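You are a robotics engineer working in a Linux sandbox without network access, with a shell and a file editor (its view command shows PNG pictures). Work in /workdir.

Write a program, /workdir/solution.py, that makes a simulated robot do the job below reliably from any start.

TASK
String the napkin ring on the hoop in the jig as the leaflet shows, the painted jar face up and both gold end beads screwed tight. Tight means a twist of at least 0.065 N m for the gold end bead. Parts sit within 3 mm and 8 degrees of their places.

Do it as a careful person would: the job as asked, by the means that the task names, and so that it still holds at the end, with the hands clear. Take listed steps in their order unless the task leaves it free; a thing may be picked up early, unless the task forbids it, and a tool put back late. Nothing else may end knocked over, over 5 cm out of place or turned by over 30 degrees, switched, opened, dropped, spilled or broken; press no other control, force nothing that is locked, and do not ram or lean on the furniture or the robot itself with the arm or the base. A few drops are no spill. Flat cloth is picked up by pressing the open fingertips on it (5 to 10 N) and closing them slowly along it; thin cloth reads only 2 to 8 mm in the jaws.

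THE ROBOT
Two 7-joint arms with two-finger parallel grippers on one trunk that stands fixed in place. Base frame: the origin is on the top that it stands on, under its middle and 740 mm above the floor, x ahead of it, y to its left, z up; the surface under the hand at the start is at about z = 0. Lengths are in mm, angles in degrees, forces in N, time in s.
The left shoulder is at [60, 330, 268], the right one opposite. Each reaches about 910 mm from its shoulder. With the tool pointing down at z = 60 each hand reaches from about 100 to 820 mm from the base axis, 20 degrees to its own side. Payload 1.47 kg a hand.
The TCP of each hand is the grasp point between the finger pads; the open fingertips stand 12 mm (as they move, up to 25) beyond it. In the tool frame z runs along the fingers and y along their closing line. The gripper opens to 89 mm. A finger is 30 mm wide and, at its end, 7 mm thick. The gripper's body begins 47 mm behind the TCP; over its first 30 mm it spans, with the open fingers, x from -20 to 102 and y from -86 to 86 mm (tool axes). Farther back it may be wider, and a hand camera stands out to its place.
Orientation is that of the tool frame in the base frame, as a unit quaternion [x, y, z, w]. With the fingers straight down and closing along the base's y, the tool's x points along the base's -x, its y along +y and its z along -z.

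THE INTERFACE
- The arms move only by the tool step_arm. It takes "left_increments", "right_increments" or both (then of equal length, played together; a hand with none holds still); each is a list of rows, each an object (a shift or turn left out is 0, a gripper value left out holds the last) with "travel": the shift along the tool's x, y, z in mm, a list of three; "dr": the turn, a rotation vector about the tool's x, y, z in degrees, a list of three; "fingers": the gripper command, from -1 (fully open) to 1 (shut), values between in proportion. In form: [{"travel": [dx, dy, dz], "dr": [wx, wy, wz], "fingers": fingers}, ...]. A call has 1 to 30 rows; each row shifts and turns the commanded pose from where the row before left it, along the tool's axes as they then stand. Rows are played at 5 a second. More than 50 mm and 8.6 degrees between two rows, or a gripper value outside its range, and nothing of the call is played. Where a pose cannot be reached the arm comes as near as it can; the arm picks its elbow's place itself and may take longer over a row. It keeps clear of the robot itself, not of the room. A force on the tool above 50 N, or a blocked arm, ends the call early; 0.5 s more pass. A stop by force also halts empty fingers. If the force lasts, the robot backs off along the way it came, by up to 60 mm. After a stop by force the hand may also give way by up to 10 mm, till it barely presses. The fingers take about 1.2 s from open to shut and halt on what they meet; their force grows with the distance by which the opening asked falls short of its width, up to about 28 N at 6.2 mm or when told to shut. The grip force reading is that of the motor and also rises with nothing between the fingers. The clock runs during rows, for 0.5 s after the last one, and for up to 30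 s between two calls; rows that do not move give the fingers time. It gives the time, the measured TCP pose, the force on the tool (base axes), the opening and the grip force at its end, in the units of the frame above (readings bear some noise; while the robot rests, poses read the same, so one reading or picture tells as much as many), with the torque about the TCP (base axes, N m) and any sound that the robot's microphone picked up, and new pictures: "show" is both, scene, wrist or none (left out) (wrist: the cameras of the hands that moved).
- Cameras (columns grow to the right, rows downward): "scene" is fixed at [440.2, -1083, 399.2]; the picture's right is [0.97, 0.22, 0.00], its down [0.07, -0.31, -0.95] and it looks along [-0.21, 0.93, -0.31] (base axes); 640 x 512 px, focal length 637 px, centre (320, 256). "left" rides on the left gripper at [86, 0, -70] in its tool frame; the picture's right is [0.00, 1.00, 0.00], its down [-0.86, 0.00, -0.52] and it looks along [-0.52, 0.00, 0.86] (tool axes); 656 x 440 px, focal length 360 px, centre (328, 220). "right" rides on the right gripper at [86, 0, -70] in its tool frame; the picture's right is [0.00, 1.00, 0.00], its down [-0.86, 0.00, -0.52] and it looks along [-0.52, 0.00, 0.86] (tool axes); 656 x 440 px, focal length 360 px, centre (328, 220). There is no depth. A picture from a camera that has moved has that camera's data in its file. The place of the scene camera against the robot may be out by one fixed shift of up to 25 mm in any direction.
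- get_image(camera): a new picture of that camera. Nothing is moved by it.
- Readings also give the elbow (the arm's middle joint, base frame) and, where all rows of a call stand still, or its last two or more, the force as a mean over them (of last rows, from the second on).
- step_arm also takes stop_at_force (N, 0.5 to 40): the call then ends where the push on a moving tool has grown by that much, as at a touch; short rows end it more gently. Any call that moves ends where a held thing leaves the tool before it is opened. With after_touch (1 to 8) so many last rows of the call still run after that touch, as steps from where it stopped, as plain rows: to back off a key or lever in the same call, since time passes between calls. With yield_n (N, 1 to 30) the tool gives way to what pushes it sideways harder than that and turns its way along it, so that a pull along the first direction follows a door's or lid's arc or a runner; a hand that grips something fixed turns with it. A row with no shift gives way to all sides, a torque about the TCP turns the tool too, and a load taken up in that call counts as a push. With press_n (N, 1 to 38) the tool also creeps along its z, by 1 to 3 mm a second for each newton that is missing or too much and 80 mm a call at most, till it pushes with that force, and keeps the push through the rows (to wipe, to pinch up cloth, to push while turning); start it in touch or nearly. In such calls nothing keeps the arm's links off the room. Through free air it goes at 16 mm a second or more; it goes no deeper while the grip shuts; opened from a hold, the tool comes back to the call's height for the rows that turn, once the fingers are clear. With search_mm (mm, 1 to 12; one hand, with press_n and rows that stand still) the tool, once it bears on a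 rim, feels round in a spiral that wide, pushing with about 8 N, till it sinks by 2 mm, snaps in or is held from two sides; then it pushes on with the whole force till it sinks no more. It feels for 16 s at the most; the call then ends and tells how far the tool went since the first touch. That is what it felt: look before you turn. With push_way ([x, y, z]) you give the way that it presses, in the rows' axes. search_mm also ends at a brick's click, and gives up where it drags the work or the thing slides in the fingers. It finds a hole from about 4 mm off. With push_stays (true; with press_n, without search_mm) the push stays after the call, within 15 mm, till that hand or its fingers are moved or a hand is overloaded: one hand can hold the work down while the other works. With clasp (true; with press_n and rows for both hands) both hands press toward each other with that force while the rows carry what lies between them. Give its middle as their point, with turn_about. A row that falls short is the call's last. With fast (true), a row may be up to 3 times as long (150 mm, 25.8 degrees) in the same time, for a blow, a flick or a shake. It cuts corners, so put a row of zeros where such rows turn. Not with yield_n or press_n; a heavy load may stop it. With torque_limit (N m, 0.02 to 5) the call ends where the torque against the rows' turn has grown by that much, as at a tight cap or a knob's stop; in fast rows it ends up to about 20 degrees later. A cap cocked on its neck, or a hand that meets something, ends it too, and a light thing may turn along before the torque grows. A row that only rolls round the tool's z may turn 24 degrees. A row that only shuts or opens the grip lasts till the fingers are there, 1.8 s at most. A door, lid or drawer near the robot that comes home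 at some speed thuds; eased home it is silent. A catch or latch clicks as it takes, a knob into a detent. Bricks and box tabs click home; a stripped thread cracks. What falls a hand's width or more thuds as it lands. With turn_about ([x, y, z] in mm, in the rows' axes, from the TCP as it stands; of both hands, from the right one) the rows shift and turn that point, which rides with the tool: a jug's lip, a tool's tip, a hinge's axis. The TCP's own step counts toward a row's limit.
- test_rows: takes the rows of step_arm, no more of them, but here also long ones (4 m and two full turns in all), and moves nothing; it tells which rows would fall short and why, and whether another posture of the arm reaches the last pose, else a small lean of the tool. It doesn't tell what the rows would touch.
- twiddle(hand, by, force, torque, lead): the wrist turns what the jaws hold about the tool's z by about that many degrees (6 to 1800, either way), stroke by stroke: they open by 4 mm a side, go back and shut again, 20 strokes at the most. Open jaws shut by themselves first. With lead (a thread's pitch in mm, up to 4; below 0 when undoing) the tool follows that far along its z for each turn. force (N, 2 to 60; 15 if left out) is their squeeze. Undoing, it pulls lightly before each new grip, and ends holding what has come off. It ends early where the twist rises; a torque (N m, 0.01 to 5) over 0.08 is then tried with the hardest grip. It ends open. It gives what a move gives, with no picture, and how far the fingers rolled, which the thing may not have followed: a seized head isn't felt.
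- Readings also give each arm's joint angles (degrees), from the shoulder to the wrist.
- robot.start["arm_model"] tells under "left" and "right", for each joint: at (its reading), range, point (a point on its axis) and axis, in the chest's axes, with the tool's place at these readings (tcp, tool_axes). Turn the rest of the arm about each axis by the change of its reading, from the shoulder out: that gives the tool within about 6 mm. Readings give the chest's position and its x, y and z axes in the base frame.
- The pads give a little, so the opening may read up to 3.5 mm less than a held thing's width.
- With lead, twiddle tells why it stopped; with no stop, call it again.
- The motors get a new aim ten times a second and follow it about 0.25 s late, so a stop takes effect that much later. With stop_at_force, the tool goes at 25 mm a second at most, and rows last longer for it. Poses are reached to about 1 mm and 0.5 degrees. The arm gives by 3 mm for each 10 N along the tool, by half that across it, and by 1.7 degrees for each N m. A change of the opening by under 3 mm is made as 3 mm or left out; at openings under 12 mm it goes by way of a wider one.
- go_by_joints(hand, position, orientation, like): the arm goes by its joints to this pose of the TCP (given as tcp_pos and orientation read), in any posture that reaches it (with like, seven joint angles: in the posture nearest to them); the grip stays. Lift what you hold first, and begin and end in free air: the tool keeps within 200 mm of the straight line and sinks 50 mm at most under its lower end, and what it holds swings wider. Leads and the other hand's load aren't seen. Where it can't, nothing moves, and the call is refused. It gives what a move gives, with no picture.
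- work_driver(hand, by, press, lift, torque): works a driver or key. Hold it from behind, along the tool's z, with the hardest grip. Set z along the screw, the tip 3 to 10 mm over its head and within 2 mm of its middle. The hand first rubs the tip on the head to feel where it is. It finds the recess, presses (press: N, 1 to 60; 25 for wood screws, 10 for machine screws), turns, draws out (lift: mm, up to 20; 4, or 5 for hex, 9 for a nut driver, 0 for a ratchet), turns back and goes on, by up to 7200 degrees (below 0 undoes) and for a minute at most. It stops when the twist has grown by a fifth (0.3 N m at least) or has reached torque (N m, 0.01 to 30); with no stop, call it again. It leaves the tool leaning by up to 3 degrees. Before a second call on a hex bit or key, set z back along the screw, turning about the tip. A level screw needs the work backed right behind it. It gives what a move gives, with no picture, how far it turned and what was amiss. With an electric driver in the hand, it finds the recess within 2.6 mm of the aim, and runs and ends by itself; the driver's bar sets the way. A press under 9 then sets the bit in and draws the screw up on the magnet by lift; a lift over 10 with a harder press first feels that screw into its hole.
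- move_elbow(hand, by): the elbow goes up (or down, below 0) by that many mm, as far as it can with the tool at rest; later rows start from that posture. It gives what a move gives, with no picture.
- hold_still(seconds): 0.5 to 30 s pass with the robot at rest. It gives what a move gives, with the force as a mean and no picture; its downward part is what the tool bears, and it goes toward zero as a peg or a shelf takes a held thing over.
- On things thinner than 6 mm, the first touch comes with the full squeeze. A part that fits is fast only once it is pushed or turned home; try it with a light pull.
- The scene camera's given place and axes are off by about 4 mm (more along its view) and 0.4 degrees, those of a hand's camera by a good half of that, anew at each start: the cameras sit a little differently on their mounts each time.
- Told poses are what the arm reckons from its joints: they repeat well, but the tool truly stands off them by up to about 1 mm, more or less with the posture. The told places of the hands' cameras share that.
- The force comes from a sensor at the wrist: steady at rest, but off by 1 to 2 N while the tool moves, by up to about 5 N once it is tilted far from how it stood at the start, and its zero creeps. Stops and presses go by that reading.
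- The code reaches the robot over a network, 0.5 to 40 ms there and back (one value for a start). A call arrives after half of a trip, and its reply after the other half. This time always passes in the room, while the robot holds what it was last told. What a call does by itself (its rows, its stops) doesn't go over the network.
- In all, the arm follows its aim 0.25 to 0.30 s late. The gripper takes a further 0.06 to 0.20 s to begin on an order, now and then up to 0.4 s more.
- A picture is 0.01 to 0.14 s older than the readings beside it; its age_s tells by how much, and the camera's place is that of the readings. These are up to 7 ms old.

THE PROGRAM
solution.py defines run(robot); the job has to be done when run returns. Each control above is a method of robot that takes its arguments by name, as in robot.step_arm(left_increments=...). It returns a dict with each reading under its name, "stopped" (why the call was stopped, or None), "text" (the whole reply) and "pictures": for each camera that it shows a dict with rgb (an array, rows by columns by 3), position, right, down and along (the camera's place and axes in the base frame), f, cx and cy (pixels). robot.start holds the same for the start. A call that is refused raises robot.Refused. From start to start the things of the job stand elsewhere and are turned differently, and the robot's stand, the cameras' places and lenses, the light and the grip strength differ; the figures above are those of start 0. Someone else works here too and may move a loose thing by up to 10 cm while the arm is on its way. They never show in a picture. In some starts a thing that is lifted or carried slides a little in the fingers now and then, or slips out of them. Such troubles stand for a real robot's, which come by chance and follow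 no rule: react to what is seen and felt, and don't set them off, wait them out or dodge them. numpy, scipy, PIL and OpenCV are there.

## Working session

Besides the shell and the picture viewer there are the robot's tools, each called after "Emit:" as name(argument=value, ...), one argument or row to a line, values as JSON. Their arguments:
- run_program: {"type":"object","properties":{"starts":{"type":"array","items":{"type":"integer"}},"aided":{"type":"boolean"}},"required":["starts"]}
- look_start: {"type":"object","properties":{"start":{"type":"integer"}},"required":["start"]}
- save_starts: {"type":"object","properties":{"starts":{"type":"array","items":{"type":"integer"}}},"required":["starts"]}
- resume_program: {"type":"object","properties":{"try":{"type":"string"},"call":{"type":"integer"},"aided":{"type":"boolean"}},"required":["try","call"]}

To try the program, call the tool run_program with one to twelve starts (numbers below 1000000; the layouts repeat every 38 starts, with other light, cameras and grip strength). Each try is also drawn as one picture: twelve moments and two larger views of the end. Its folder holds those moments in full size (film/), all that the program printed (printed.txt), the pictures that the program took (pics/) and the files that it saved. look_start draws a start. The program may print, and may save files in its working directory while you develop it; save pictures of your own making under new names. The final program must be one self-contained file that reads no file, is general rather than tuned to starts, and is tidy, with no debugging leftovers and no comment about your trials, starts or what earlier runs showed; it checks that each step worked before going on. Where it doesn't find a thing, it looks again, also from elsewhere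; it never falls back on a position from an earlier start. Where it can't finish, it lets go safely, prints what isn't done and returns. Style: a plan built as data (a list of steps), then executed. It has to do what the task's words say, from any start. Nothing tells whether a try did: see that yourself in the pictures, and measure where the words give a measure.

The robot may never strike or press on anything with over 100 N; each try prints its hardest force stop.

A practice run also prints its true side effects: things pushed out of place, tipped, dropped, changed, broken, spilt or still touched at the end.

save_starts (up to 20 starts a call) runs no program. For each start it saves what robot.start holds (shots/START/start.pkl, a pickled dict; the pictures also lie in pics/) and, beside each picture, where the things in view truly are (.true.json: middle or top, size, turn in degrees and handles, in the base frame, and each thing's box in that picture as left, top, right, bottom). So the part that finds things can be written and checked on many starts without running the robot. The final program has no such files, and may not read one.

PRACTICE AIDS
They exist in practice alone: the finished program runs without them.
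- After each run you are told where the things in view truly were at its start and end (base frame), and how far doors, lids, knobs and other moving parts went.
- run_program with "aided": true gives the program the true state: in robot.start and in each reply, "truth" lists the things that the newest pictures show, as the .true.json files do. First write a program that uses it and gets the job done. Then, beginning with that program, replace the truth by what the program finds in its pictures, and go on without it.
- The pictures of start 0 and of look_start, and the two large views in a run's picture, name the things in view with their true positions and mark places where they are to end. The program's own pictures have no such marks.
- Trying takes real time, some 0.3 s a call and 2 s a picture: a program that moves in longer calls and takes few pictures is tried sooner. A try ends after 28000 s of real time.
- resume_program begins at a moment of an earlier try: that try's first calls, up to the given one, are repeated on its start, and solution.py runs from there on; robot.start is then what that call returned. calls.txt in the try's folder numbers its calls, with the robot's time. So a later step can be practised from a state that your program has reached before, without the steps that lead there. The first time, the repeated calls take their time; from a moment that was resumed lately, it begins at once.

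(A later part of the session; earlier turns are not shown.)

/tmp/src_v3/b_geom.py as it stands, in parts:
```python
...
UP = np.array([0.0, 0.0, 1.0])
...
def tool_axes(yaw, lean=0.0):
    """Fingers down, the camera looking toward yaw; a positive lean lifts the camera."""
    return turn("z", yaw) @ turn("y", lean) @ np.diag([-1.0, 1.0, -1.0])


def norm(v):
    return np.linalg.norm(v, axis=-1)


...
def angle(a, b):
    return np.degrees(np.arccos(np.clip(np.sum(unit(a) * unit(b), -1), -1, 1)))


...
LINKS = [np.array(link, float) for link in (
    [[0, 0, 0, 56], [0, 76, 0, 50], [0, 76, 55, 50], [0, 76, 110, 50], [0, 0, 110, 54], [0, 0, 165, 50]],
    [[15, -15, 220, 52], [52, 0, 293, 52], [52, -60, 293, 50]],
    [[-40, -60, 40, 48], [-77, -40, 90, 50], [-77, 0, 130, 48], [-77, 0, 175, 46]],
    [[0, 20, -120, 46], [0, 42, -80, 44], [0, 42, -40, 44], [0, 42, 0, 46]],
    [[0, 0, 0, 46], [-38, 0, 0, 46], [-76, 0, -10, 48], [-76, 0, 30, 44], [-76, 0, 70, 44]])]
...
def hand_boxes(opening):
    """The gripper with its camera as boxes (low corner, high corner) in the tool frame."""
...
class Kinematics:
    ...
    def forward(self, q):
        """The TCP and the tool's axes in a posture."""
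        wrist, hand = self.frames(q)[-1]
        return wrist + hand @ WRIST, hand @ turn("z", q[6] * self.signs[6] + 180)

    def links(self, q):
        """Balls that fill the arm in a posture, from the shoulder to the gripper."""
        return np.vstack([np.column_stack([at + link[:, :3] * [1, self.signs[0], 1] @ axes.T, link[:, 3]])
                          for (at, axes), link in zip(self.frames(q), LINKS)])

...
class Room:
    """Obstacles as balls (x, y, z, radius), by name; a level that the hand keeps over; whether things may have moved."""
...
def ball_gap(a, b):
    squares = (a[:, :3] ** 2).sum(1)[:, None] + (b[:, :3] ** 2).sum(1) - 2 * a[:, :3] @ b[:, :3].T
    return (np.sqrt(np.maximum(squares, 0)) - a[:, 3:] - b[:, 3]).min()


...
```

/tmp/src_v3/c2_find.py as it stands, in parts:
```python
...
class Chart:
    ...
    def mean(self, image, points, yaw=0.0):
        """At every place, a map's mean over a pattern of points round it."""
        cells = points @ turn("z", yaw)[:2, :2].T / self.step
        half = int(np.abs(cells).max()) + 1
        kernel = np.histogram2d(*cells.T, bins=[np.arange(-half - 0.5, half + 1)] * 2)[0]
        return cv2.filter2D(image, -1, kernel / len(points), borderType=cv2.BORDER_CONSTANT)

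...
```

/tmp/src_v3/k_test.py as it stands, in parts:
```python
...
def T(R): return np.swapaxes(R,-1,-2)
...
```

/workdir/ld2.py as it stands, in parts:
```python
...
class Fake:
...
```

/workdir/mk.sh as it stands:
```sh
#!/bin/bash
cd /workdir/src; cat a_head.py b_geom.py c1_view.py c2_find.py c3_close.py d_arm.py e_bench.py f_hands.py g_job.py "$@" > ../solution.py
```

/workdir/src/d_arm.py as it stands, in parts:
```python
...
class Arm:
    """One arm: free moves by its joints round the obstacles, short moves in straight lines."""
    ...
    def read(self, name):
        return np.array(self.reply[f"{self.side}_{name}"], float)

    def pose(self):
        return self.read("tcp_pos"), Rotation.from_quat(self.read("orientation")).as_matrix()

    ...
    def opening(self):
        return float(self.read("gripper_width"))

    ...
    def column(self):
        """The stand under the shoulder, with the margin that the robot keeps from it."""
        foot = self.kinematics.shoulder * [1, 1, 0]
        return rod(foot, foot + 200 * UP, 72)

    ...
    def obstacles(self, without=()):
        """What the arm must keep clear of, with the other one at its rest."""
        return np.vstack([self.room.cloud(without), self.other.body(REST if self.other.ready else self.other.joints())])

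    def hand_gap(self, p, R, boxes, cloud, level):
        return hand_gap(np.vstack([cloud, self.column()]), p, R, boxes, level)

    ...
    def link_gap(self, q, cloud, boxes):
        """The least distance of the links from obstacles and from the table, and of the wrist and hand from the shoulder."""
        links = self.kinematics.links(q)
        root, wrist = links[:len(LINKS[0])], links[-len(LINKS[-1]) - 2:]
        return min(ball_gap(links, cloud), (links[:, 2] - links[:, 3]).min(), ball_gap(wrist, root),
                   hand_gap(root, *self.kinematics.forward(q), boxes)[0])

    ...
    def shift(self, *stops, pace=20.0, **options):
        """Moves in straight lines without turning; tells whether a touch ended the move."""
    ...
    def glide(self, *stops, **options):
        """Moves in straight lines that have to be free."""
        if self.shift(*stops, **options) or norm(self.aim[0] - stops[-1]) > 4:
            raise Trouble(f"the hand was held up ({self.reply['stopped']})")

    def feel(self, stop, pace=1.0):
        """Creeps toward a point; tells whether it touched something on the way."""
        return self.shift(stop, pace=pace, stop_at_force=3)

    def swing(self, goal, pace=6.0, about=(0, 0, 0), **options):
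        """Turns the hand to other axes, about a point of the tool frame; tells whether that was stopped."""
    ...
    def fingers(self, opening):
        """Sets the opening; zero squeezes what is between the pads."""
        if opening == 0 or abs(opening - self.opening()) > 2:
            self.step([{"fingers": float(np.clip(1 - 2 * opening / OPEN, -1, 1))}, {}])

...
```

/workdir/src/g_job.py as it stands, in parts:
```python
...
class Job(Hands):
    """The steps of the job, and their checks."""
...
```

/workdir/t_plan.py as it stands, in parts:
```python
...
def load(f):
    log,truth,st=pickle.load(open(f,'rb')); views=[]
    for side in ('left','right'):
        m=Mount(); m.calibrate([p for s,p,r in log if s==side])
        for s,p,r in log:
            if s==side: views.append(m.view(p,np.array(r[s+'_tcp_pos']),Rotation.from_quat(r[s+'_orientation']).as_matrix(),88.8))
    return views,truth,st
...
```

```bash
cd /workdir && cat > t_o.py <<'EOF'
exec(open("ld2.py").read())
import re
j=Job(Fake(pickle.load(open('/workdir/shots/0/start.pkl','rb'))))
for arm in j.arms: arm.ready=True
for f in sorted(glob.glob(f'runs/{sys.argv[1]}_*/dev.txt')):
    for l in open(f):
        if 'REFUSED' in l:
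            a,b,p=[np.array(x.split(),float) for x in re.findall(r'\[(.*?)\]',l)[:3]]; arm=j.arms['right' in l]; K=arm.kinematics
            w=float(re.search(r' w ([\d.]+)',l)[1]); P=np.array([K.forward(q)[0] for q in np.linspace(a,b,11)]); cl=arm.obstacles()
            print(f[9:16],l.split()[0],arm.side[0],a.astype(int),b.astype(int),P[0].round(),P[-1].round(),'sink %.0f'%(min(P[0,2],P[-1,2])-P[:,2].min()),'gap',[round(min(arm.link_gap(q,cl,hand_boxes(w)),arm.hand_gap(*K.forward(q),hand_boxes(w),cl,0)[0])) for q in np.linspace(a,b,4)],l.split(' w ')[1].split(' ',1)[1][:22].strip())
EOF
python t_o.py 029 | sed 's/  */ /g; s/\[ /[/g; s/\.\( \|\]\)/\1/g'; grep -c NOWAY runs/029*/dev.txt | tr '\n' ' '; grep -h NOWAY runs/029*/dev.txt | sed 's/  */ /g; s/\[ /[/g; s/\.\( \|\]\)/\1/g' | cut -c1-170
```

```text
start41 156 l [34 0 19 151 46 -10 129] [14 8 55 167 81 -41 165] [410 6 138] [336 162 75] sink 0 gap [40, 40, 40, 40] it found no way there;
start41 323 l [36 -18 -44 166 80 15 54] [37 -35 -40 175 60 9 103] [391 334 70] [374 285 103] sink 0 gap [40, 40, 40, 40] it found no way there;
start42 119 r [52 -23 24 150 38 49 82] [42 -48 35 177 59 34 126] [91 37 172] [172 -64 118] sink 0 gap [37, 36, 25, 33] it found no way there;
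start42 371 r [29 -4 38 170 88 -34 139] [21 10 68 169 79 -44 165] [343 -197 100] [259 -84 75] sink 0 gap [40, 40, 40, 34] it found no way there;
start49 140 r [-50 -34 28 173 36 51 17] [-77 -45 51 177 74 60 51] [259 -391 67] [274 -407 57] sink 0 gap [40, 40, 29, 14] it found no way there;
start49 535 l [88 47 33 82 -24 76 20] [94 60 41 57 -55 106 -30] [-141 -193 61] [-71 -242 109] sink 0 gap [8, 7, 8, 10] it found no way there;
start49 1235 l [9 -13 44 144 -109 -18 74] [32 -1 28 129 -73 7 89] [215 -79 177] [309 -188 264] sink 0 gap [40, 40, 40, 40] it found no way there;
start49 1235 l [9 -13 44 144 -109 -18 74] [19 -6 33 137 -77 0 53] [215 -79 177] [329 -130 236] sink 0 gap [40, 40, 40, 40] it found no way there;
start49 1235 l [9 -13 44 144 -109 -18 74] [0 -16 34 130 -79 8 49] [215 -79 177] [496 -19 366] sink 0 gap [40, 40, 40, 40] it found no way there;
start49 1237 l [8 -13 44 144 -109 -18 74] [26 2 30 128 -73 5 10] [222 -76 177] [341 -179 252] sink 0 gap [40, 40, 40, 40] it found no way there;
start49 1237 l [8 -13 44 144 -109 -18 74] [12 -16 36 135 -84 0 85] [222 -76 177] [361 -115 313] sink 0 gap [40, 40, 40, 40] it found no way there;
start49 1237 l [8 -13 44 144 -109 -18 74] [24 -15 31 136 -68 20 8] [222 -76 177] [376 -94 300] sink 0 gap [40, 40, 40, 40] it found no way there;
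start50 386 l [38 -16 0 159 -54 17 54] [38 8 14 156 -60 -22 24] [370 87 131] [189 -73 79] sink 0 gap [40, 40, 40, 40] it found no way there;
start63 874 l [84 -29 -54 153 111 -16 -50] [78 -32 -52 147 80 11 -1] [420 197 142] [485 110 263] sink 0 gap [40, 40, 40, 40] it found no way there;
start63 874 l [84 -29 -54 153 111 -16 -50] [82 -21 -33 136 84 9 -39] [420 197 142] [433 -44 344] sink 0 gap [40, 40, 40, 40] it found no way there;
start63 874 l [84 -29 -54 153 111 -16 -50] [81 -23 -36 146 86 -3 -8] [420 197 142] [445 44 256] sink 0 gap [40, 40, 40, 40] it found no way there;
start63 876 l [84 -29 -54 153 111 -16 -50] [67 -23 -37 154 74 1 -73] [420 197 142] [461 140 196] sink 0 gap [40, 40, 40, 40] it found no way there;
start63 1176 r [-54 1 33 148 51 -25 137] [-69 23 78 167 66 -51 153] [472 -632 198] [391 -440 70] sink 0 gap [40, 40, 40, 38] it found no way there;
start63 1383 r [31 14 54 158 53 -35 148] [6 23 81 167 52 -44 144] [230 62 82] [195 22 72] sink 4 gap [33, 34, 25, 14] it found no way there;
start71 97 r [16 -1 44 168 72 -89 169] [2 20 64 166 75 -52 165] [393 -223 334] [340 -159 63] sink 0 gap [39, 40, 40, 40] it found no way there;
start71 131 r [24 -22 18 165 31 33 65] [10 -35 33 177 64 19 123] [281 -119 89] [318 -191 93] sink 0 gap [40, 40, 40, 36] it found no way there;
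start71 324 l [8 14 66 160 42 -31 142] [5 22 78 166 48 -41 144] [267 -48 85] [208 -28 69] sink 0 gap [40, 40, 40, 25] it found no way there;
runs/029_start41/dev.txt:1 runs/029_start42/dev.txt:2 runs/029_start49/dev.txt:4 runs/029_start50/dev.txt:5 runs/029_start56/dev.txt:2 runs/029_start63/dev.txt:4 runs/029_start68/dev.txt:0 runs/029_start71/dev.txt:4  156 #110 ## NOWAY there is no clear way for the arm left [34 0 19 151 46 -10 129] -> [14 8 55 167 81 -41 165] [333 160 74] y0/l-37
 119 #85 ## NOWAY there is no clear way for the arm right [52 -23 24 150 38 49 82] -> [42 -48 35 177 59 34 126] [171 -62 121] y80/l-24
 371 #247 ## NOWAY there is no clear way for the arm right [29 -4 38 170 88 -34 139] -> [21 10 68 169 79 -44 165] [259 -84 74] y20/l-37
 140 #99 ## NOWAY there is no clear way for the arm right [-50 -34 28 173 36 51 17] -> [-77 -45 51 177 74 60 51] [276 -409 58] y40/l-24
 507 #324 ## NOWAY there is no clear way for the arm left [69 41 4 74 -3 66 53] -> [163 47 -62 120 23 37 72] [2 -186 54] y160/l26
 517 #329 ## NOWAY there is no clear way for the arm left [74 17 18 133 33 11 120] -> [163 45 -60 121 2 34 -90] [16 -191 63] y-20/l-37
 535 #336 ## NOWAY there is no clear way for the arm left [88 47 33 82 -24 76 20] -> [94 60 41 57 -55 106 -30] [-80 -239 104] y20/l-37
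 318 #207 ## NOWAY there is no clear way for the arm left [104 -1 -34 149 -32 61 -27] -> [131 -1 -61 149 -33 62 -27] [241 115 74] y60/l-37
 386 #246 ## NOWAY there is no clear way for the arm left [38 -16 0 159 -54 17 54] -> [38 8 14 156 -60 -22 24] [192 -75 84] y90/l35
 680 #425 ## NOWAY there is no clear way for the arm left [81 1 -40 147 12 30 -68] -> [101 1 -60 147 13 30 -69] [348 60 72] y80/l6
 694 #432 ## NOWAY there is no clear way for the arm left [45 0 0 141 0 39 48] -> [69 0 -24 141 0 39 48] [345 41 96] y-177/l0
 703 #436 ## NOWAY there is no clear way for the arm left [65 -1 -12 153 -63 24 110] -> [85 -2 -32 154 -64 24 111] [312 41 62] y-180/l26
 312 #205 ## NOWAY there is no clear way for the arm left [33 -1 -20 144 5 41 38] -> [56 -2 -43 144 4 41 39] [423 233 85] y-152/l-5
 846 #528 ## NOWAY there is no clear way for the arm left [22 2 29 146 -24 51 -30] -> [2 2 49 147 -25 51 -30] [299 124 59] y80/l-24
 104 #71 ## NOWAY there is no clear way for the arm right [31 1 -30 149 -61 42 -48] -> [58 2 -57 149 -60 41 -48] [429 -420 74] y-80/l-37
 1176 #736 ## NOWAY there is no clear way for the arm right [-54 1 33 148 51 -25 137] -> [-69 23 78 167 66 -51 153] [390 -442 74] y-40/l-37
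 1192 #743 ## NOWAY there is no clear way for the arm right [-19 3 -3 140 0 38 -22] -> [-37 3 15 140 -1 37 -21] [440 -482 85] y-180/l0
 1383 #841 ## NOWAY there is no clear way for the arm right [31 14 54 158 53 -35 148] -> [6 23 81 167 52 -44 144] [195 21 74] y60/l-37
 97 #67 ## NOWAY there is no clear way for the arm right [16 -1 44 168 72 -89 169] -> [2 20 64 166 75 -52 165] [337 -158 63] y-0/l-37
 131 #88 ## NOWAY there is no clear way for the arm right [24 -22 18 165 31 33 65] -> [10 -35 33 177 64 19 123] [319 -189 95] y40/l-24
 324 #216 ## NOWAY there is no clear way for the arm left [8 14 66 160 42 -31 142] -> [5 22 78 166 48 -41 144] [213 -27 72] y-60/l-37
 358 #235 ## NOWAY there is no clear way for the arm left [30 0 41 147 5 38 -153] -> [12 0 59 147 5 38 -153] [168 -10 63] y-40/l6
```

```bash
cd /workdir && cat > t_p.py <<'EOF'
exec(open("ld2.py").read())
import re
j=Job(Fake(pickle.load(open('/workdir/shots/0/start.pkl','rb'))))
A=[];B=[]
for f in sorted(glob.glob('runs/029_*')+glob.glob('runs/022_*')):
    if not os.path.exists(f+'/moves.pkl'): continue
    last={}
    for t,k,r in pickle.load(open(f+'/moves.pkl','rb')):
        s=k['hand']; q=np.array(r[s+'_joint angles']); A.append((s,last.get(s,q),q,np.array(k['like']),r[s+'_gripper_width'],f[9:]+' %d'%t)); last[s]=q
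    for l in open(f+'/dev.txt'):
        if 'REFUSED' in l:
            a,b,p=[np.array(x.split(),float) for x in re.findall(r'\[(.*?)\]',l)[:3]]; B.append(('right' if 'right' in l else 'left',a,b,b,float(re.search(r' w ([\d.]+)',l)[1]),f[9:]+' '+l.split()[0]))
def feats(s,q,w):
    K=j.arms[s=='right'].kinematics; L=K.links(q); n=np.cumsum([0]+[len(l) for l in LINKS]); G=[L[a:b] for a,b in zip(n,n[1:])]; p,R=K.forward(q); col=j.arms[s=='right'].column()
    hb=hand_boxes(w); hg=lambda c:min(np.linalg.norm(np.maximum(np.abs(((c[:,:3]-p)@R)[:,None]-hb.mean(1))-(hb[:,1]-hb[:,0])/2,0),axis=-1).min(1)-c[:,3])
    return [ball_gap(G[3],G[0]),ball_gap(G[4],G[0]),ball_gap(np.vstack(G[3:]),col),hg(G[0]),hg(G[2]),hg(G[3]),hg(col),q[3]]
if __name__=='__main__':
    FA=np.array([feats(s,q,w) for s,a,q,l,w,_ in A]); print(len(A)); print('fork-root wrist-root wr-col hand-root hand-fore hand-fork hand-col q4'); print(np.percentile(FA,[0,0.5,2,5,95,99,100],axis=0).round())
    for s,a,q,l,w,n in B: print(n,s[0],q.astype(int),np.round(feats(s,q,w)).astype(int))
    print('accepted with q4>164'); 
    for (s,a,q,l,w,n),f in zip(A,FA):
        if q[3]>165 and abs(q[4])>40: print(n,s[0],q.astype(int),f.round().astype(int))
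EOF
python t_p.py | sed 's/  */ /g; s/\[ /[/g' | head -90
```

```text
3505
fork-root wrist-root wr-col hand-root hand-fore hand-fork hand-col q4
[[2. 17. 7. 19. 19. 11. 17. 38.]
 [28. 55. 57. 66. 95. 41. 25. 52.]
 [58. 85. 92. 91. 120. 43. 55. 62.]
 [86. 117. 125. 120. 137. 43. 94. 66.]
 [270. 378. 440. 426. 210. 53. 497. 163.]
 [274. 386. 455. 459. 214. 54. 557. 173.]
 [282. 393. 482. 504. 216. 54. 615. 177.]]
start41 156 l [14 8 55 167 81 -41 165] [45 55 87 143 167 44 117 167]
start41 323 l [37 -35 -40 175 60 9 103] [69 63 74 141 210 46 95 175]
start42 119 r [42 -48 35 177 59 34 126] [32 33 73 104 202 46 72 177]
start42 371 r [21 10 68 169 79 -44 165] [28 34 76 124 161 44 110 169]
start49 140 r [-77 -45 51 177 74 60 51] [16 14 64 71 185 51 58 177]
start49 535 l [94 60 41 57 -55 106 -30] [268 386 409 385 138 43 451 57]
start49 1235 l [32 -1 28 129 -73 7 89] [155 244 244 333 210 43 364 129]
start49 1235 l [19 -6 33 137 -77 0 53] [126 209 211 285 208 50 328 137]
start49 1235 l [0 -16 34 130 -79 8 49] [145 233 248 319 209 51 371 130]
start49 1237 l [26 2 30 128 -73 5 10] [155 244 246 326 213 51 360 128]
start49 1237 l [12 -16 36 135 -84 0 85] [128 206 226 295 209 43 342 135]
start49 1237 l [24 -15 31 136 -68 20 8] [131 218 224 290 216 51 327 136]
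start50 386 l [38 8 14 156 -60 -22 24] [93 159 113 214 196 53 219 156]
start63 874 l [78 -32 -52 147 80 11 -1] [159 206 226 263 215 48 263 147]
start63 874 l [82 -21 -33 136 84 9 -39] [183 246 280 323 210 45 328 136]
start63 874 l [81 -23 -36 146 86 -3 -8] [162 211 231 262 210 46 262 146]
start63 876 l [67 -23 -37 154 74 1 -73] [138 171 187 247 209 46 245 154]
start63 1176 r [-69 23 78 167 66 -51 153] [26 38 87 136 147 43 129 167]
start63 1383 r [6 23 81 167 52 -44 144] [23 37 88 156 161 44 148 167]
start71 97 r [2 20 64 166 75 -52 165] [39 52 88 139 145 44 124 166]
start71 131 r [10 -35 33 177 64 19 123] [36 36 64 122 207 47 80 177]
start71 324 l [5 22 78 166 48 -41 144] [26 43 93 167 167 44 158 166]
accepted with q4>164
start41 179 l [86 31 -89 174 -62 -59 -149] [21 63 7 144 127 53 91 175]
start41 253 l [113 23 -84 169 -54 -47 -146] [50 90 38 188 155 53 131 170]
start41 322 l [35 -18 -43 165 80 14 54] [102 112 115 171 208 50 137 166]
start42 110 r [49 -33 7 171 42 31 101] [78 83 102 139 207 45 125 171]
start42 176 l [12 -57 31 176 58 61 81] [37 38 82 78 190 43 79 177]
start42 264 l [60 -2 32 166 73 -28 154] [73 85 98 173 188 43 136 166]
start42 370 r [28 -3 38 169 87 -33 138] [59 63 80 136 180 45 90 170]
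start42 377 r [21 -2 32 169 50 -32 73] [60 73 82 188 182 44 162 169]
start42 384 r [-17 -5 54 165 -43 -8 -138] [11 63 77 157 207 52 148 166]
start42 433 r [35 -26 8 170 61 45 53] [84 85 98 139 195 50 105 171]
start42 508 l [-29 -18 0 168 44 53 36] [88 97 103 128 193 53 66 168]
start42 748 r [10 -37 29 176 52 58 -143] [38 41 68 72 188 53 31 177]
start42 826 l [49 -36 15 176 52 20 -63] [57 55 72 132 207 47 118 177]
start42 826 l [49 -36 15 176 52 21 -62] [57 55 72 132 207 47 118 177]
start49 101 r [-66 -23 1 174 48 51 36] [70 67 75 106 194 53 46 174]
start49 155 r [18 -43 -53 176 -61 40 -117] [12 54 33 104 199 47 55 177]
start50 281 l [24 -24 8 165 -53 30 -79] [63 111 93 166 207 45 150 166]
start50 282 l [51 -23 -4 174 -53 30 -65] [29 67 43 134 205 47 92 174]
start50 302 l [-36 -12 35 172 -98 -27 -137] [11 17 30 59 189 52 55 172]
start50 323 l [78 -24 -1 173 -52 50 -42] [35 73 51 118 194 45 63 173]
start50 333 l [-2 -18 -1 168 47 51 39] [89 98 105 134 193 53 76 168]
start56 168 r [71 -25 -8 168 -52 53 38] [58 97 80 146 192 53 117 168]
start56 170 r [88 -30 -26 170 -65 57 -12] [42 87 65 121 202 45 90 170]
start56 171 r [101 -34 -37 177 -72 61 -36] [6 52 25 104 186 44 52 177]
start56 202 r [61 -16 6 168 -44 50 -36] [56 96 73 131 195 44 69 169]
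start56 382 l [58 22 -82 172 -73 -56 -162] [31 77 17 135 136 53 97 172]
start56 417 l [6 -18 28 168 -76 21 -53] [25 79 59 138 207 46 123 169]
start56 568 l [140 -32 -2 172 -46 56 -49] [43 78 67 116 187 46 66 172]
start56 595 l [107 -25 -20 171 66 -26 28] [83 83 93 166 190 54 153 171]
start56 596 l [102 -23 -18 171 84 -4 35] [82 79 88 145 208 53 115 172]
start56 597 l [88 -21 -8 173 96 19 48] [75 69 72 130 208 51 88 174]
start56 603 l [78 -17 -5 170 77 27 38] [88 89 94 155 206 53 121 170]
start56 794 l [72 -31 18 172 -56 45 -55] [23 75 56 131 195 47 105 172]
start56 1149 l [3 -15 -7 166 74 32 50] [99 106 111 166 203 51 133 167]
start56 1156 l [15 -18 20 169 -76 24 -53] [34 88 58 145 206 46 121 169]
start56 1158 l [6 -22 -1 169 -67 18 -68] [48 94 66 157 208 46 133 169]
start56 1159 l [-4 -25 -23 169 -60 12 -82] [50 93 71 161 211 45 145 169]
start56 1586 r [52 -45 -7 177 -43 45 97] [19 50 50 100 201 45 86 177]
start56 1586 r [52 -45 -7 177 -43 45 97] [20 51 51 100 201 45 86 177]
start56 1589 r [23 -40 -3 165 -41 50 92] [73 114 118 146 200 44 138 165]
start63 295 l [5 -30 11 167 -82 2 -138] [51 97 78 147 209 53 138 168]
start63 296 l [10 -12 22 173 -75 -15 -129] [14 54 23 110 202 51 76 174]
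start63 298 l [15 -10 24 173 -40 -18 -151] [14 62 39 151 200 54 125 174]
start63 1153 r [8 13 -65 165 -71 -44 -159] [64 113 55 175 161 53 138 165]
start63 1186 r [7 -19 -2 165 -68 36 -57] [63 111 82 166 201 47 140 166]
start71 97 r [16 0 44 167 72 -88 168] [54 39 88 135 58 44 137 168]
start71 103 r [21 -12 35 167 54 -55 145] [60 75 100 194 137 44 193 168]
start71 143 r [12 -16 -9 166 61 38 51] [98 109 115 166 200 51 126 166]
start71 154 r [66 -22 6 165 -48 49 -51] [67 111 94 154 193 46 107 166]
start71 169 r [101 -37 -37 177 -54 61 151] [14 52 36 85 189 43 20 177]
start71 171 r [89 -31 -18 168 -40 59 92] [63 98 93 119 193 44 86 168]
start71 200 r [83 -26 -7 175 -43 58 -30] [27 59 43 88 191 43 19 176]
start71 221 r [83 -26 -8 175 -43 58 -31] [29 60 45 89 191 43 20 176]
start71 701 r [-12 -34 -5 168 -57 -1 104] [54 97 85 175 209 46 173 168]
start71 801 r [-7 -51 19 176 48 48 95] [51 55 84 98 200 44 91 176]
start71 809 r [66 -22 6 165 -47 49 -51] [68 113 96 156 193 46 109 165]
start71 980 r [70 -14 1 167 -70 36 -45] [53 101 64 162 202 46 121 168]
start71 996 r [59 -16 11 173 77 0 113] [78 73 74 146 209 47 83 173]
```

```bash
cd /workdir && cat > t_q.py <<'EOF'
src=open('t_p.py').read(); exec(src[:src.index("if __name__")])
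def info(s,a,q):
    K=j.arms[s=='right'].kinematics; F=[K.forward(x) for x in np.linspace(a,q,21)]; P=np.array([f[0] for f in F]); T=[angle(f[1][:,2],-UP) for f in F]
    return f"{a.astype(int)} {q.astype(int)} z {P[0,2]:.0f} {P[-1,2]:.0f} min {P[:,2].min():.0f} len {norm(P[0]-P[-1]):.0f} tilt {T[0]:.0f} {max(T):.0f} {T[-1]:.0f}"
for s,a,q,l,w,n in B:
    if q[3]<160: print('REF',n,s[0],w,info(s,a,q))
for s,a,q,l,w,n in A:
    if n.startswith(('start49','start63')) and a[5]*q[5]<0 and max(abs(a[4]),abs(q[4]))>80 and np.abs(a-q).max()<75: print(n,s[0],w,info(s,a,q))
print([ (n,s[0],a.astype(int),q.astype(int),w) for s,a,q,l,w,n in A if n in ('start49 1238','start49 1239','start49 1240','start63 877','start63 878')])
EOF
python t_q.py | sed 's/  */ /g; s/\[ /[/g' | head -50
```

```text
REF start49 535 l 88.8 [88 47 33 82 -24 76 20] [94 60 41 57 -55 106 -30] z 61 109 min 61 len 98 tilt 17 37 37
REF start49 1235 l 12.7 [9 -13 44 144 -109 -18 74] [32 -1 28 129 -73 7 89] z 177 264 min 177 len 169 tilt 39 51 50
REF start49 1235 l 12.7 [9 -13 44 144 -109 -18 74] [19 -6 33 137 -77 0 53] z 177 236 min 177 len 138 tilt 39 48 48
REF start49 1235 l 12.7 [9 -13 44 144 -109 -18 74] [0 -16 34 130 -79 8 49] z 177 366 min 177 len 344 tilt 39 64 64
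REF start49 1237 l 12.7 [8 -13 44 144 -109 -18 74] [26 2 30 128 -73 5 10] z 177 252 min 177 len 173 tilt 39 50 49
REF start49 1237 l 12.7 [8 -13 44 144 -109 -18 74] [12 -16 36 135 -84 0 85] z 177 313 min 177 len 198 tilt 39 59 59
REF start49 1237 l 12.7 [8 -13 44 144 -109 -18 74] [24 -15 31 136 -68 20 8] z 177 300 min 177 len 198 tilt 39 55 55
REF start50 386 l 17.1 [38 -16 0 159 -54 17 54] [38 8 14 156 -60 -22 24] z 131 79 min 79 len 247 tilt 30 34 34
REF start63 874 l 16.0 [84 -29 -54 153 111 -16 -50] [78 -32 -52 147 80 11 -1] z 142 263 min 142 len 162 tilt 38 62 62
REF start63 874 l 16.0 [84 -29 -54 153 111 -16 -50] [82 -21 -33 136 84 9 -39] z 142 344 min 142 len 315 tilt 38 64 64
REF start63 874 l 16.0 [84 -29 -54 153 111 -16 -50] [81 -23 -36 146 86 -3 -8] z 142 256 min 142 len 193 tilt 38 54 54
REF start63 876 l 16.0 [84 -29 -54 153 111 -16 -50] [67 -23 -37 154 74 1 -73] z 142 196 min 142 len 89 tilt 38 47 46
start49 1222 l 25.2 [-32 -39 82 123 -116 2 46] [-10 -44 81 137 -149 -28 61] z 283 137 min 137 len 271 tilt 71 71 37
start49 1242 l 12.7 [18 -15 35 135 -90 -1 56] [22 -32 41 150 -79 31 95] z 302 291 min 289 len 129 tilt 58 70 70
start63 296 l 88.8 [5 -30 11 167 -82 2 -138] [10 -12 22 173 -75 -15 -129] z 159 55 min 55 len 222 tilt 42 42 24
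start63 858 l 29.6 [-3 -10 -7 134 95 6 -57] [26 -14 -22 141 116 -9 -76] z 291 220 min 220 len 120 tilt 57 57 47
start63 878 l 16.0 [83 -28 -53 152 111 -15 -50] [78 -22 -50 144 88 1 -36] z 143 231 min 143 len 136 tilt 38 53 53
[('start63 878', 'l', array([83, -28, -53, 152, 111, -15, -50]), array([78, -22, -50, 144, 88, 1, -36]), 16.0)]
```

```bash
cd /workdir && cat > src/x8.py <<'EOF'

def run(robot):
    room=Room(); arm=Arm(robot,'left',room)
    def show():
        r=robot.get_image(camera='left')
        print([(t['name'][:5],t['centre'],t['tilt']) for t in r['truth'] if t['name'][:3] in('bra','jar')],arm.pose()[0].round(1),arm.read('wrist_force'))
    show(); arm.glide(np.array([220,48,150.])); arm.swing(tool_axes(180)); arm.fingers(0)
    arm.glide(np.array([220,48,115.]))
    for f in (3,3,4,4):
        arm.shift(np.array([220,48,92.]),pace=1,stop_at_force=f); show()
    arm.glide(np.array([220,48,150.]),pace=8); show()
EOF
./mk.sh x8.py
```

```text
(no output)
```

Emit:
resume_program(
  try="029_start42",
  call=664,
  aided=true,
)

```text
start 42: the program ran to its end; ended at 1063 s after 15 calls; force stops 0; side effects: ring hoop was pushed out of place; picture: runs/033_start42/film.png
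truly, at the start (base frame, mm): white bead middle [244.0, 303.0, 22.0], turned -76.0 degrees; blue bead middle [256.0, 255.0, 22.0], turned -76.0 degrees; blue bead middle [294.0, 316.0, 22.0], turned -76.0 degrees; white bead middle [345.0, 208.0, 16.0], turned 66.0 degrees; jar medallion middle [135.0, -141.0, 22.0], turned -53.0 degrees; gold end bead middle [188.0, 34.0, 6.0], turned -131.0 degrees; gold end bead middle [321.0, -61.0, 6.0], turned -154.0 degrees; napkin ring leaflet middle [512.0, 69.0, 133.0], turned -88.0 degrees; pink bead middle [307.0, 268.0, 22.0], turned -76.0 degrees; brass hoop middle [220.0, 35.0, 46.0], turned -90.0 degrees; pink bead middle [269.0, 207.0, 22.0], turned -76.0 degrees; bead board middle [281.0, 261.0, 12.0], turned -76.0 degrees
truly, at the end (base frame, mm): white bead middle [274.0, -18.0, 51.0], turned -6.0 degrees; blue bead middle [274.0, -18.0, 34.0], turned -139.0 degrees; blue bead middle [214.0, -54.0, 34.0], turned 144.0 degrees; white bead middle [215.0, -55.0, 51.0], turned -103.0 degrees; jar medallion middle [244.0, -36.0, 61.0], turned -149.0 degrees; gold end bead middle [215.0, -54.0, 69.0], turned 62.0 degrees; gold end bead middle [274.0, -17.0, 71.0], turned 83.0 degrees; brass hoop middle [245.0, -35.0, 34.0], turned -149.0 degrees; pink bead middle [269.0, 207.0, 22.0], turned -76.0 degrees; bead board middle [281.0, 261.0, 12.0], turned -76.0 degrees; medallion board middle [113.0, -157.0, 10.0], turned -53.0 degrees; napkin ring leaflet middle [512.0, 69.0, 133.0], turned -88.0 degrees
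[('jar m', [244.0, -36.0, 61.0], 0), ('brass', [245.0, -35.0, 34.0], 0)] [180.8  48.5 139.2] [0.9 0.4 0.7]
[('jar m', [244.0, -36.0, 61.0], 0), ('brass', [245.0, -35.0, 34.0], 0)] [220.   47.9  92.2] [0.8 0.5 0.8]
[('jar m', [244.0, -36.0, 61.0], 0), ('brass', [245.0, -35.0, 34.0], 0)] [220.1  47.9  92.4] [0.8 0.4 0.8]
[('jar m', [244.0, -36.0, 61.0], 0), ('brass', [245.0, -35.0, 34.0], 0)] [220.1  47.9  92.4] [0.7 0.4 0.7]
[('jar m', [244.0, -36.0, 61.0], 0), ('brass', [245.0, -35.0, 34.0], 0)] [220.1  47.9  92.4] [0.9 0.4 0.8]
[('jar m', [244.0, -36.0, 61.0], 0), ('brass', [245.0, -35.0, 34.0], 0)] [220.3  48.  149.3] [0.7 0.4 0.7]
```

```bash
cd /workdir && cat > src/x8.py <<'EOF'

def run(robot):
    room=Room(); arm=Arm(robot,'left',room); p=arm.aim[0].copy()
    def show(s):
        r=robot.get_image(camera='left'); arm.reply=robot.hold_still(seconds=1)
        print(s,[(t['name'][:5],t['centre'],t['tilt']) for t in r['truth'] if t['name'][:3] in('bra','jar')],arm.pose()[0].round(1),arm.read('wrist_force'),arm.opening())
    show('touch')
    for dz in (2,4,7,10):
        arm.glide(p+dz*UP,pace=2); show(dz)
    arm.feel(p-5*UP,pace=0.8); show('down')
    arm.glide(p+22*UP,pace=3); show(22)
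    arm.fingers(25); arm.glide(p+40*UP); show('open')
    arm.glide(np.array([220,22,150.])); arm.swing(tool_axes(0)); arm.fingers(0)
    arm.glide(np.array([220,22,120.]))
    for f in (3,3,4):
        arm.shift(np.array([220,22,92.]),pace=1,stop_at_force=f); show(f)
    arm.glide(np.array([220,22,150.]),pace=8); show('end')
EOF
./mk.sh x8.py
```

```text
(no output)
```

Emit:
resume_program(
  try="029_start42",
  call=566,
  aided=true,
)

```text
start 42: the program crashed; ended at 893 s after 28 calls; force stops 0; side effects: ring end0 is still touched; picture: runs/034_start42/film.png
truly, at the start (base frame, mm): white bead middle [244.0, 303.0, 22.0], turned -76.0 degrees; blue bead middle [256.0, 255.0, 22.0], turned -76.0 degrees; blue bead middle [294.0, 316.0, 22.0], turned -76.0 degrees; white bead middle [345.0, 208.0, 16.0], turned 66.0 degrees; jar medallion middle [135.0, -141.0, 22.0], turned -53.0 degrees; gold end bead middle [188.0, 34.0, 6.0], turned -131.0 degrees; gold end bead middle [321.0, -61.0, 6.0], turned -154.0 degrees; napkin ring leaflet middle [512.0, 69.0, 133.0], turned -88.0 degrees; pink bead middle [307.0, 268.0, 22.0], turned -76.0 degrees; brass hoop middle [220.0, 35.0, 46.0], turned -90.0 degrees; pink bead middle [269.0, 207.0, 22.0], turned -76.0 degrees; bead board middle [281.0, 261.0, 12.0], turned -76.0 degrees
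truly, at the end (base frame, mm): blue bead middle [220.0, 0.0, 64.0], turned -157.0 degrees; white bead middle [222.0, 5.0, 80.0], turned -42.0 degrees; jar medallion middle [221.0, 41.0, 80.0], turned -90.0 degrees; gold end bead middle [222.0, 9.0, 99.0], turned 125.0 degrees; brass hoop middle [221.0, 33.0, 55.0], turned -90.0 degrees; pink bead middle [269.0, 207.0, 22.0], turned -76.0 degrees; medallion board middle [113.0, -157.0, 10.0], turned -53.0 degrees; bead board middle [281.0, 261.0, 12.0], turned -76.0 degrees; pink bead middle [307.0, 268.0, 22.0], turned -76.0 degrees; napkin ring leaflet middle [512.0, 69.0, 133.0], turned -88.0 degrees
touch [('jar m', [220.0, 34.0, 73.0], 3), ('brass', [220.0, 35.0, 47.0], 1)] [220.8   0.4 103.6] [0.7 0.  0.8] 14.0
2 [('jar m', [220.0, 34.0, 75.0], 3), ('brass', [220.0, 35.0, 48.0], 1)] [220.7   0.3 105.1] [ 0.9  0.  -0.1] 14.0
4 [('jar m', [220.0, 34.0, 77.0], 3), ('brass', [220.0, 35.0, 50.0], 0)] [220.9   0.3 107.2] [ 0.8  0.1 -0.1] 14.0
7 [('jar m', [220.0, 34.0, 80.0], 3), ('brass', [220.0, 35.0, 53.0], 0)] [220.5   0.8 110.6] [ 0.6  0.  -0.1] 14.0
10 [('jar m', [220.0, 34.0, 83.0], 3), ('brass', [220.0, 35.0, 56.0], 0)] [220.5   0.8 113.4] [ 0.7  0.  -0.1] 14.0
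down [('jar m', [220.0, 34.0, 73.0], 3), ('brass', [220.0, 35.0, 47.0], 1)] [220.8   0.4 103.5] [0.5 0.  0.8] 14.0
22 [('jar m', [220.0, 35.0, 95.0], 3), ('brass', [220.0, 35.0, 68.0], 0)] [220.4   1.2 126.4] [ 0.6 -0.1 -0.1] 14.0
open [('jar m', [220.0, 43.0, 79.0], 17), ('brass', [220.0, 34.0, 54.0], 17)] [220.6   0.3 143.8] [ 0.5 -0.1  0.6] 24.8
Traceback (most recent call last):
  File "solution.py", line 1728, in run
    arm.glide(np.array([220,22,120.]))
    ~~~~~~~~~^^^^^^^^^^^^^^^^^^^^^^^^^
  File "solution.py", line 974, in glide
    raise Trouble(f"the hand was held up ({self.reply['stopped']})")
<run_path>.Trouble: the hand was held up (None)
```

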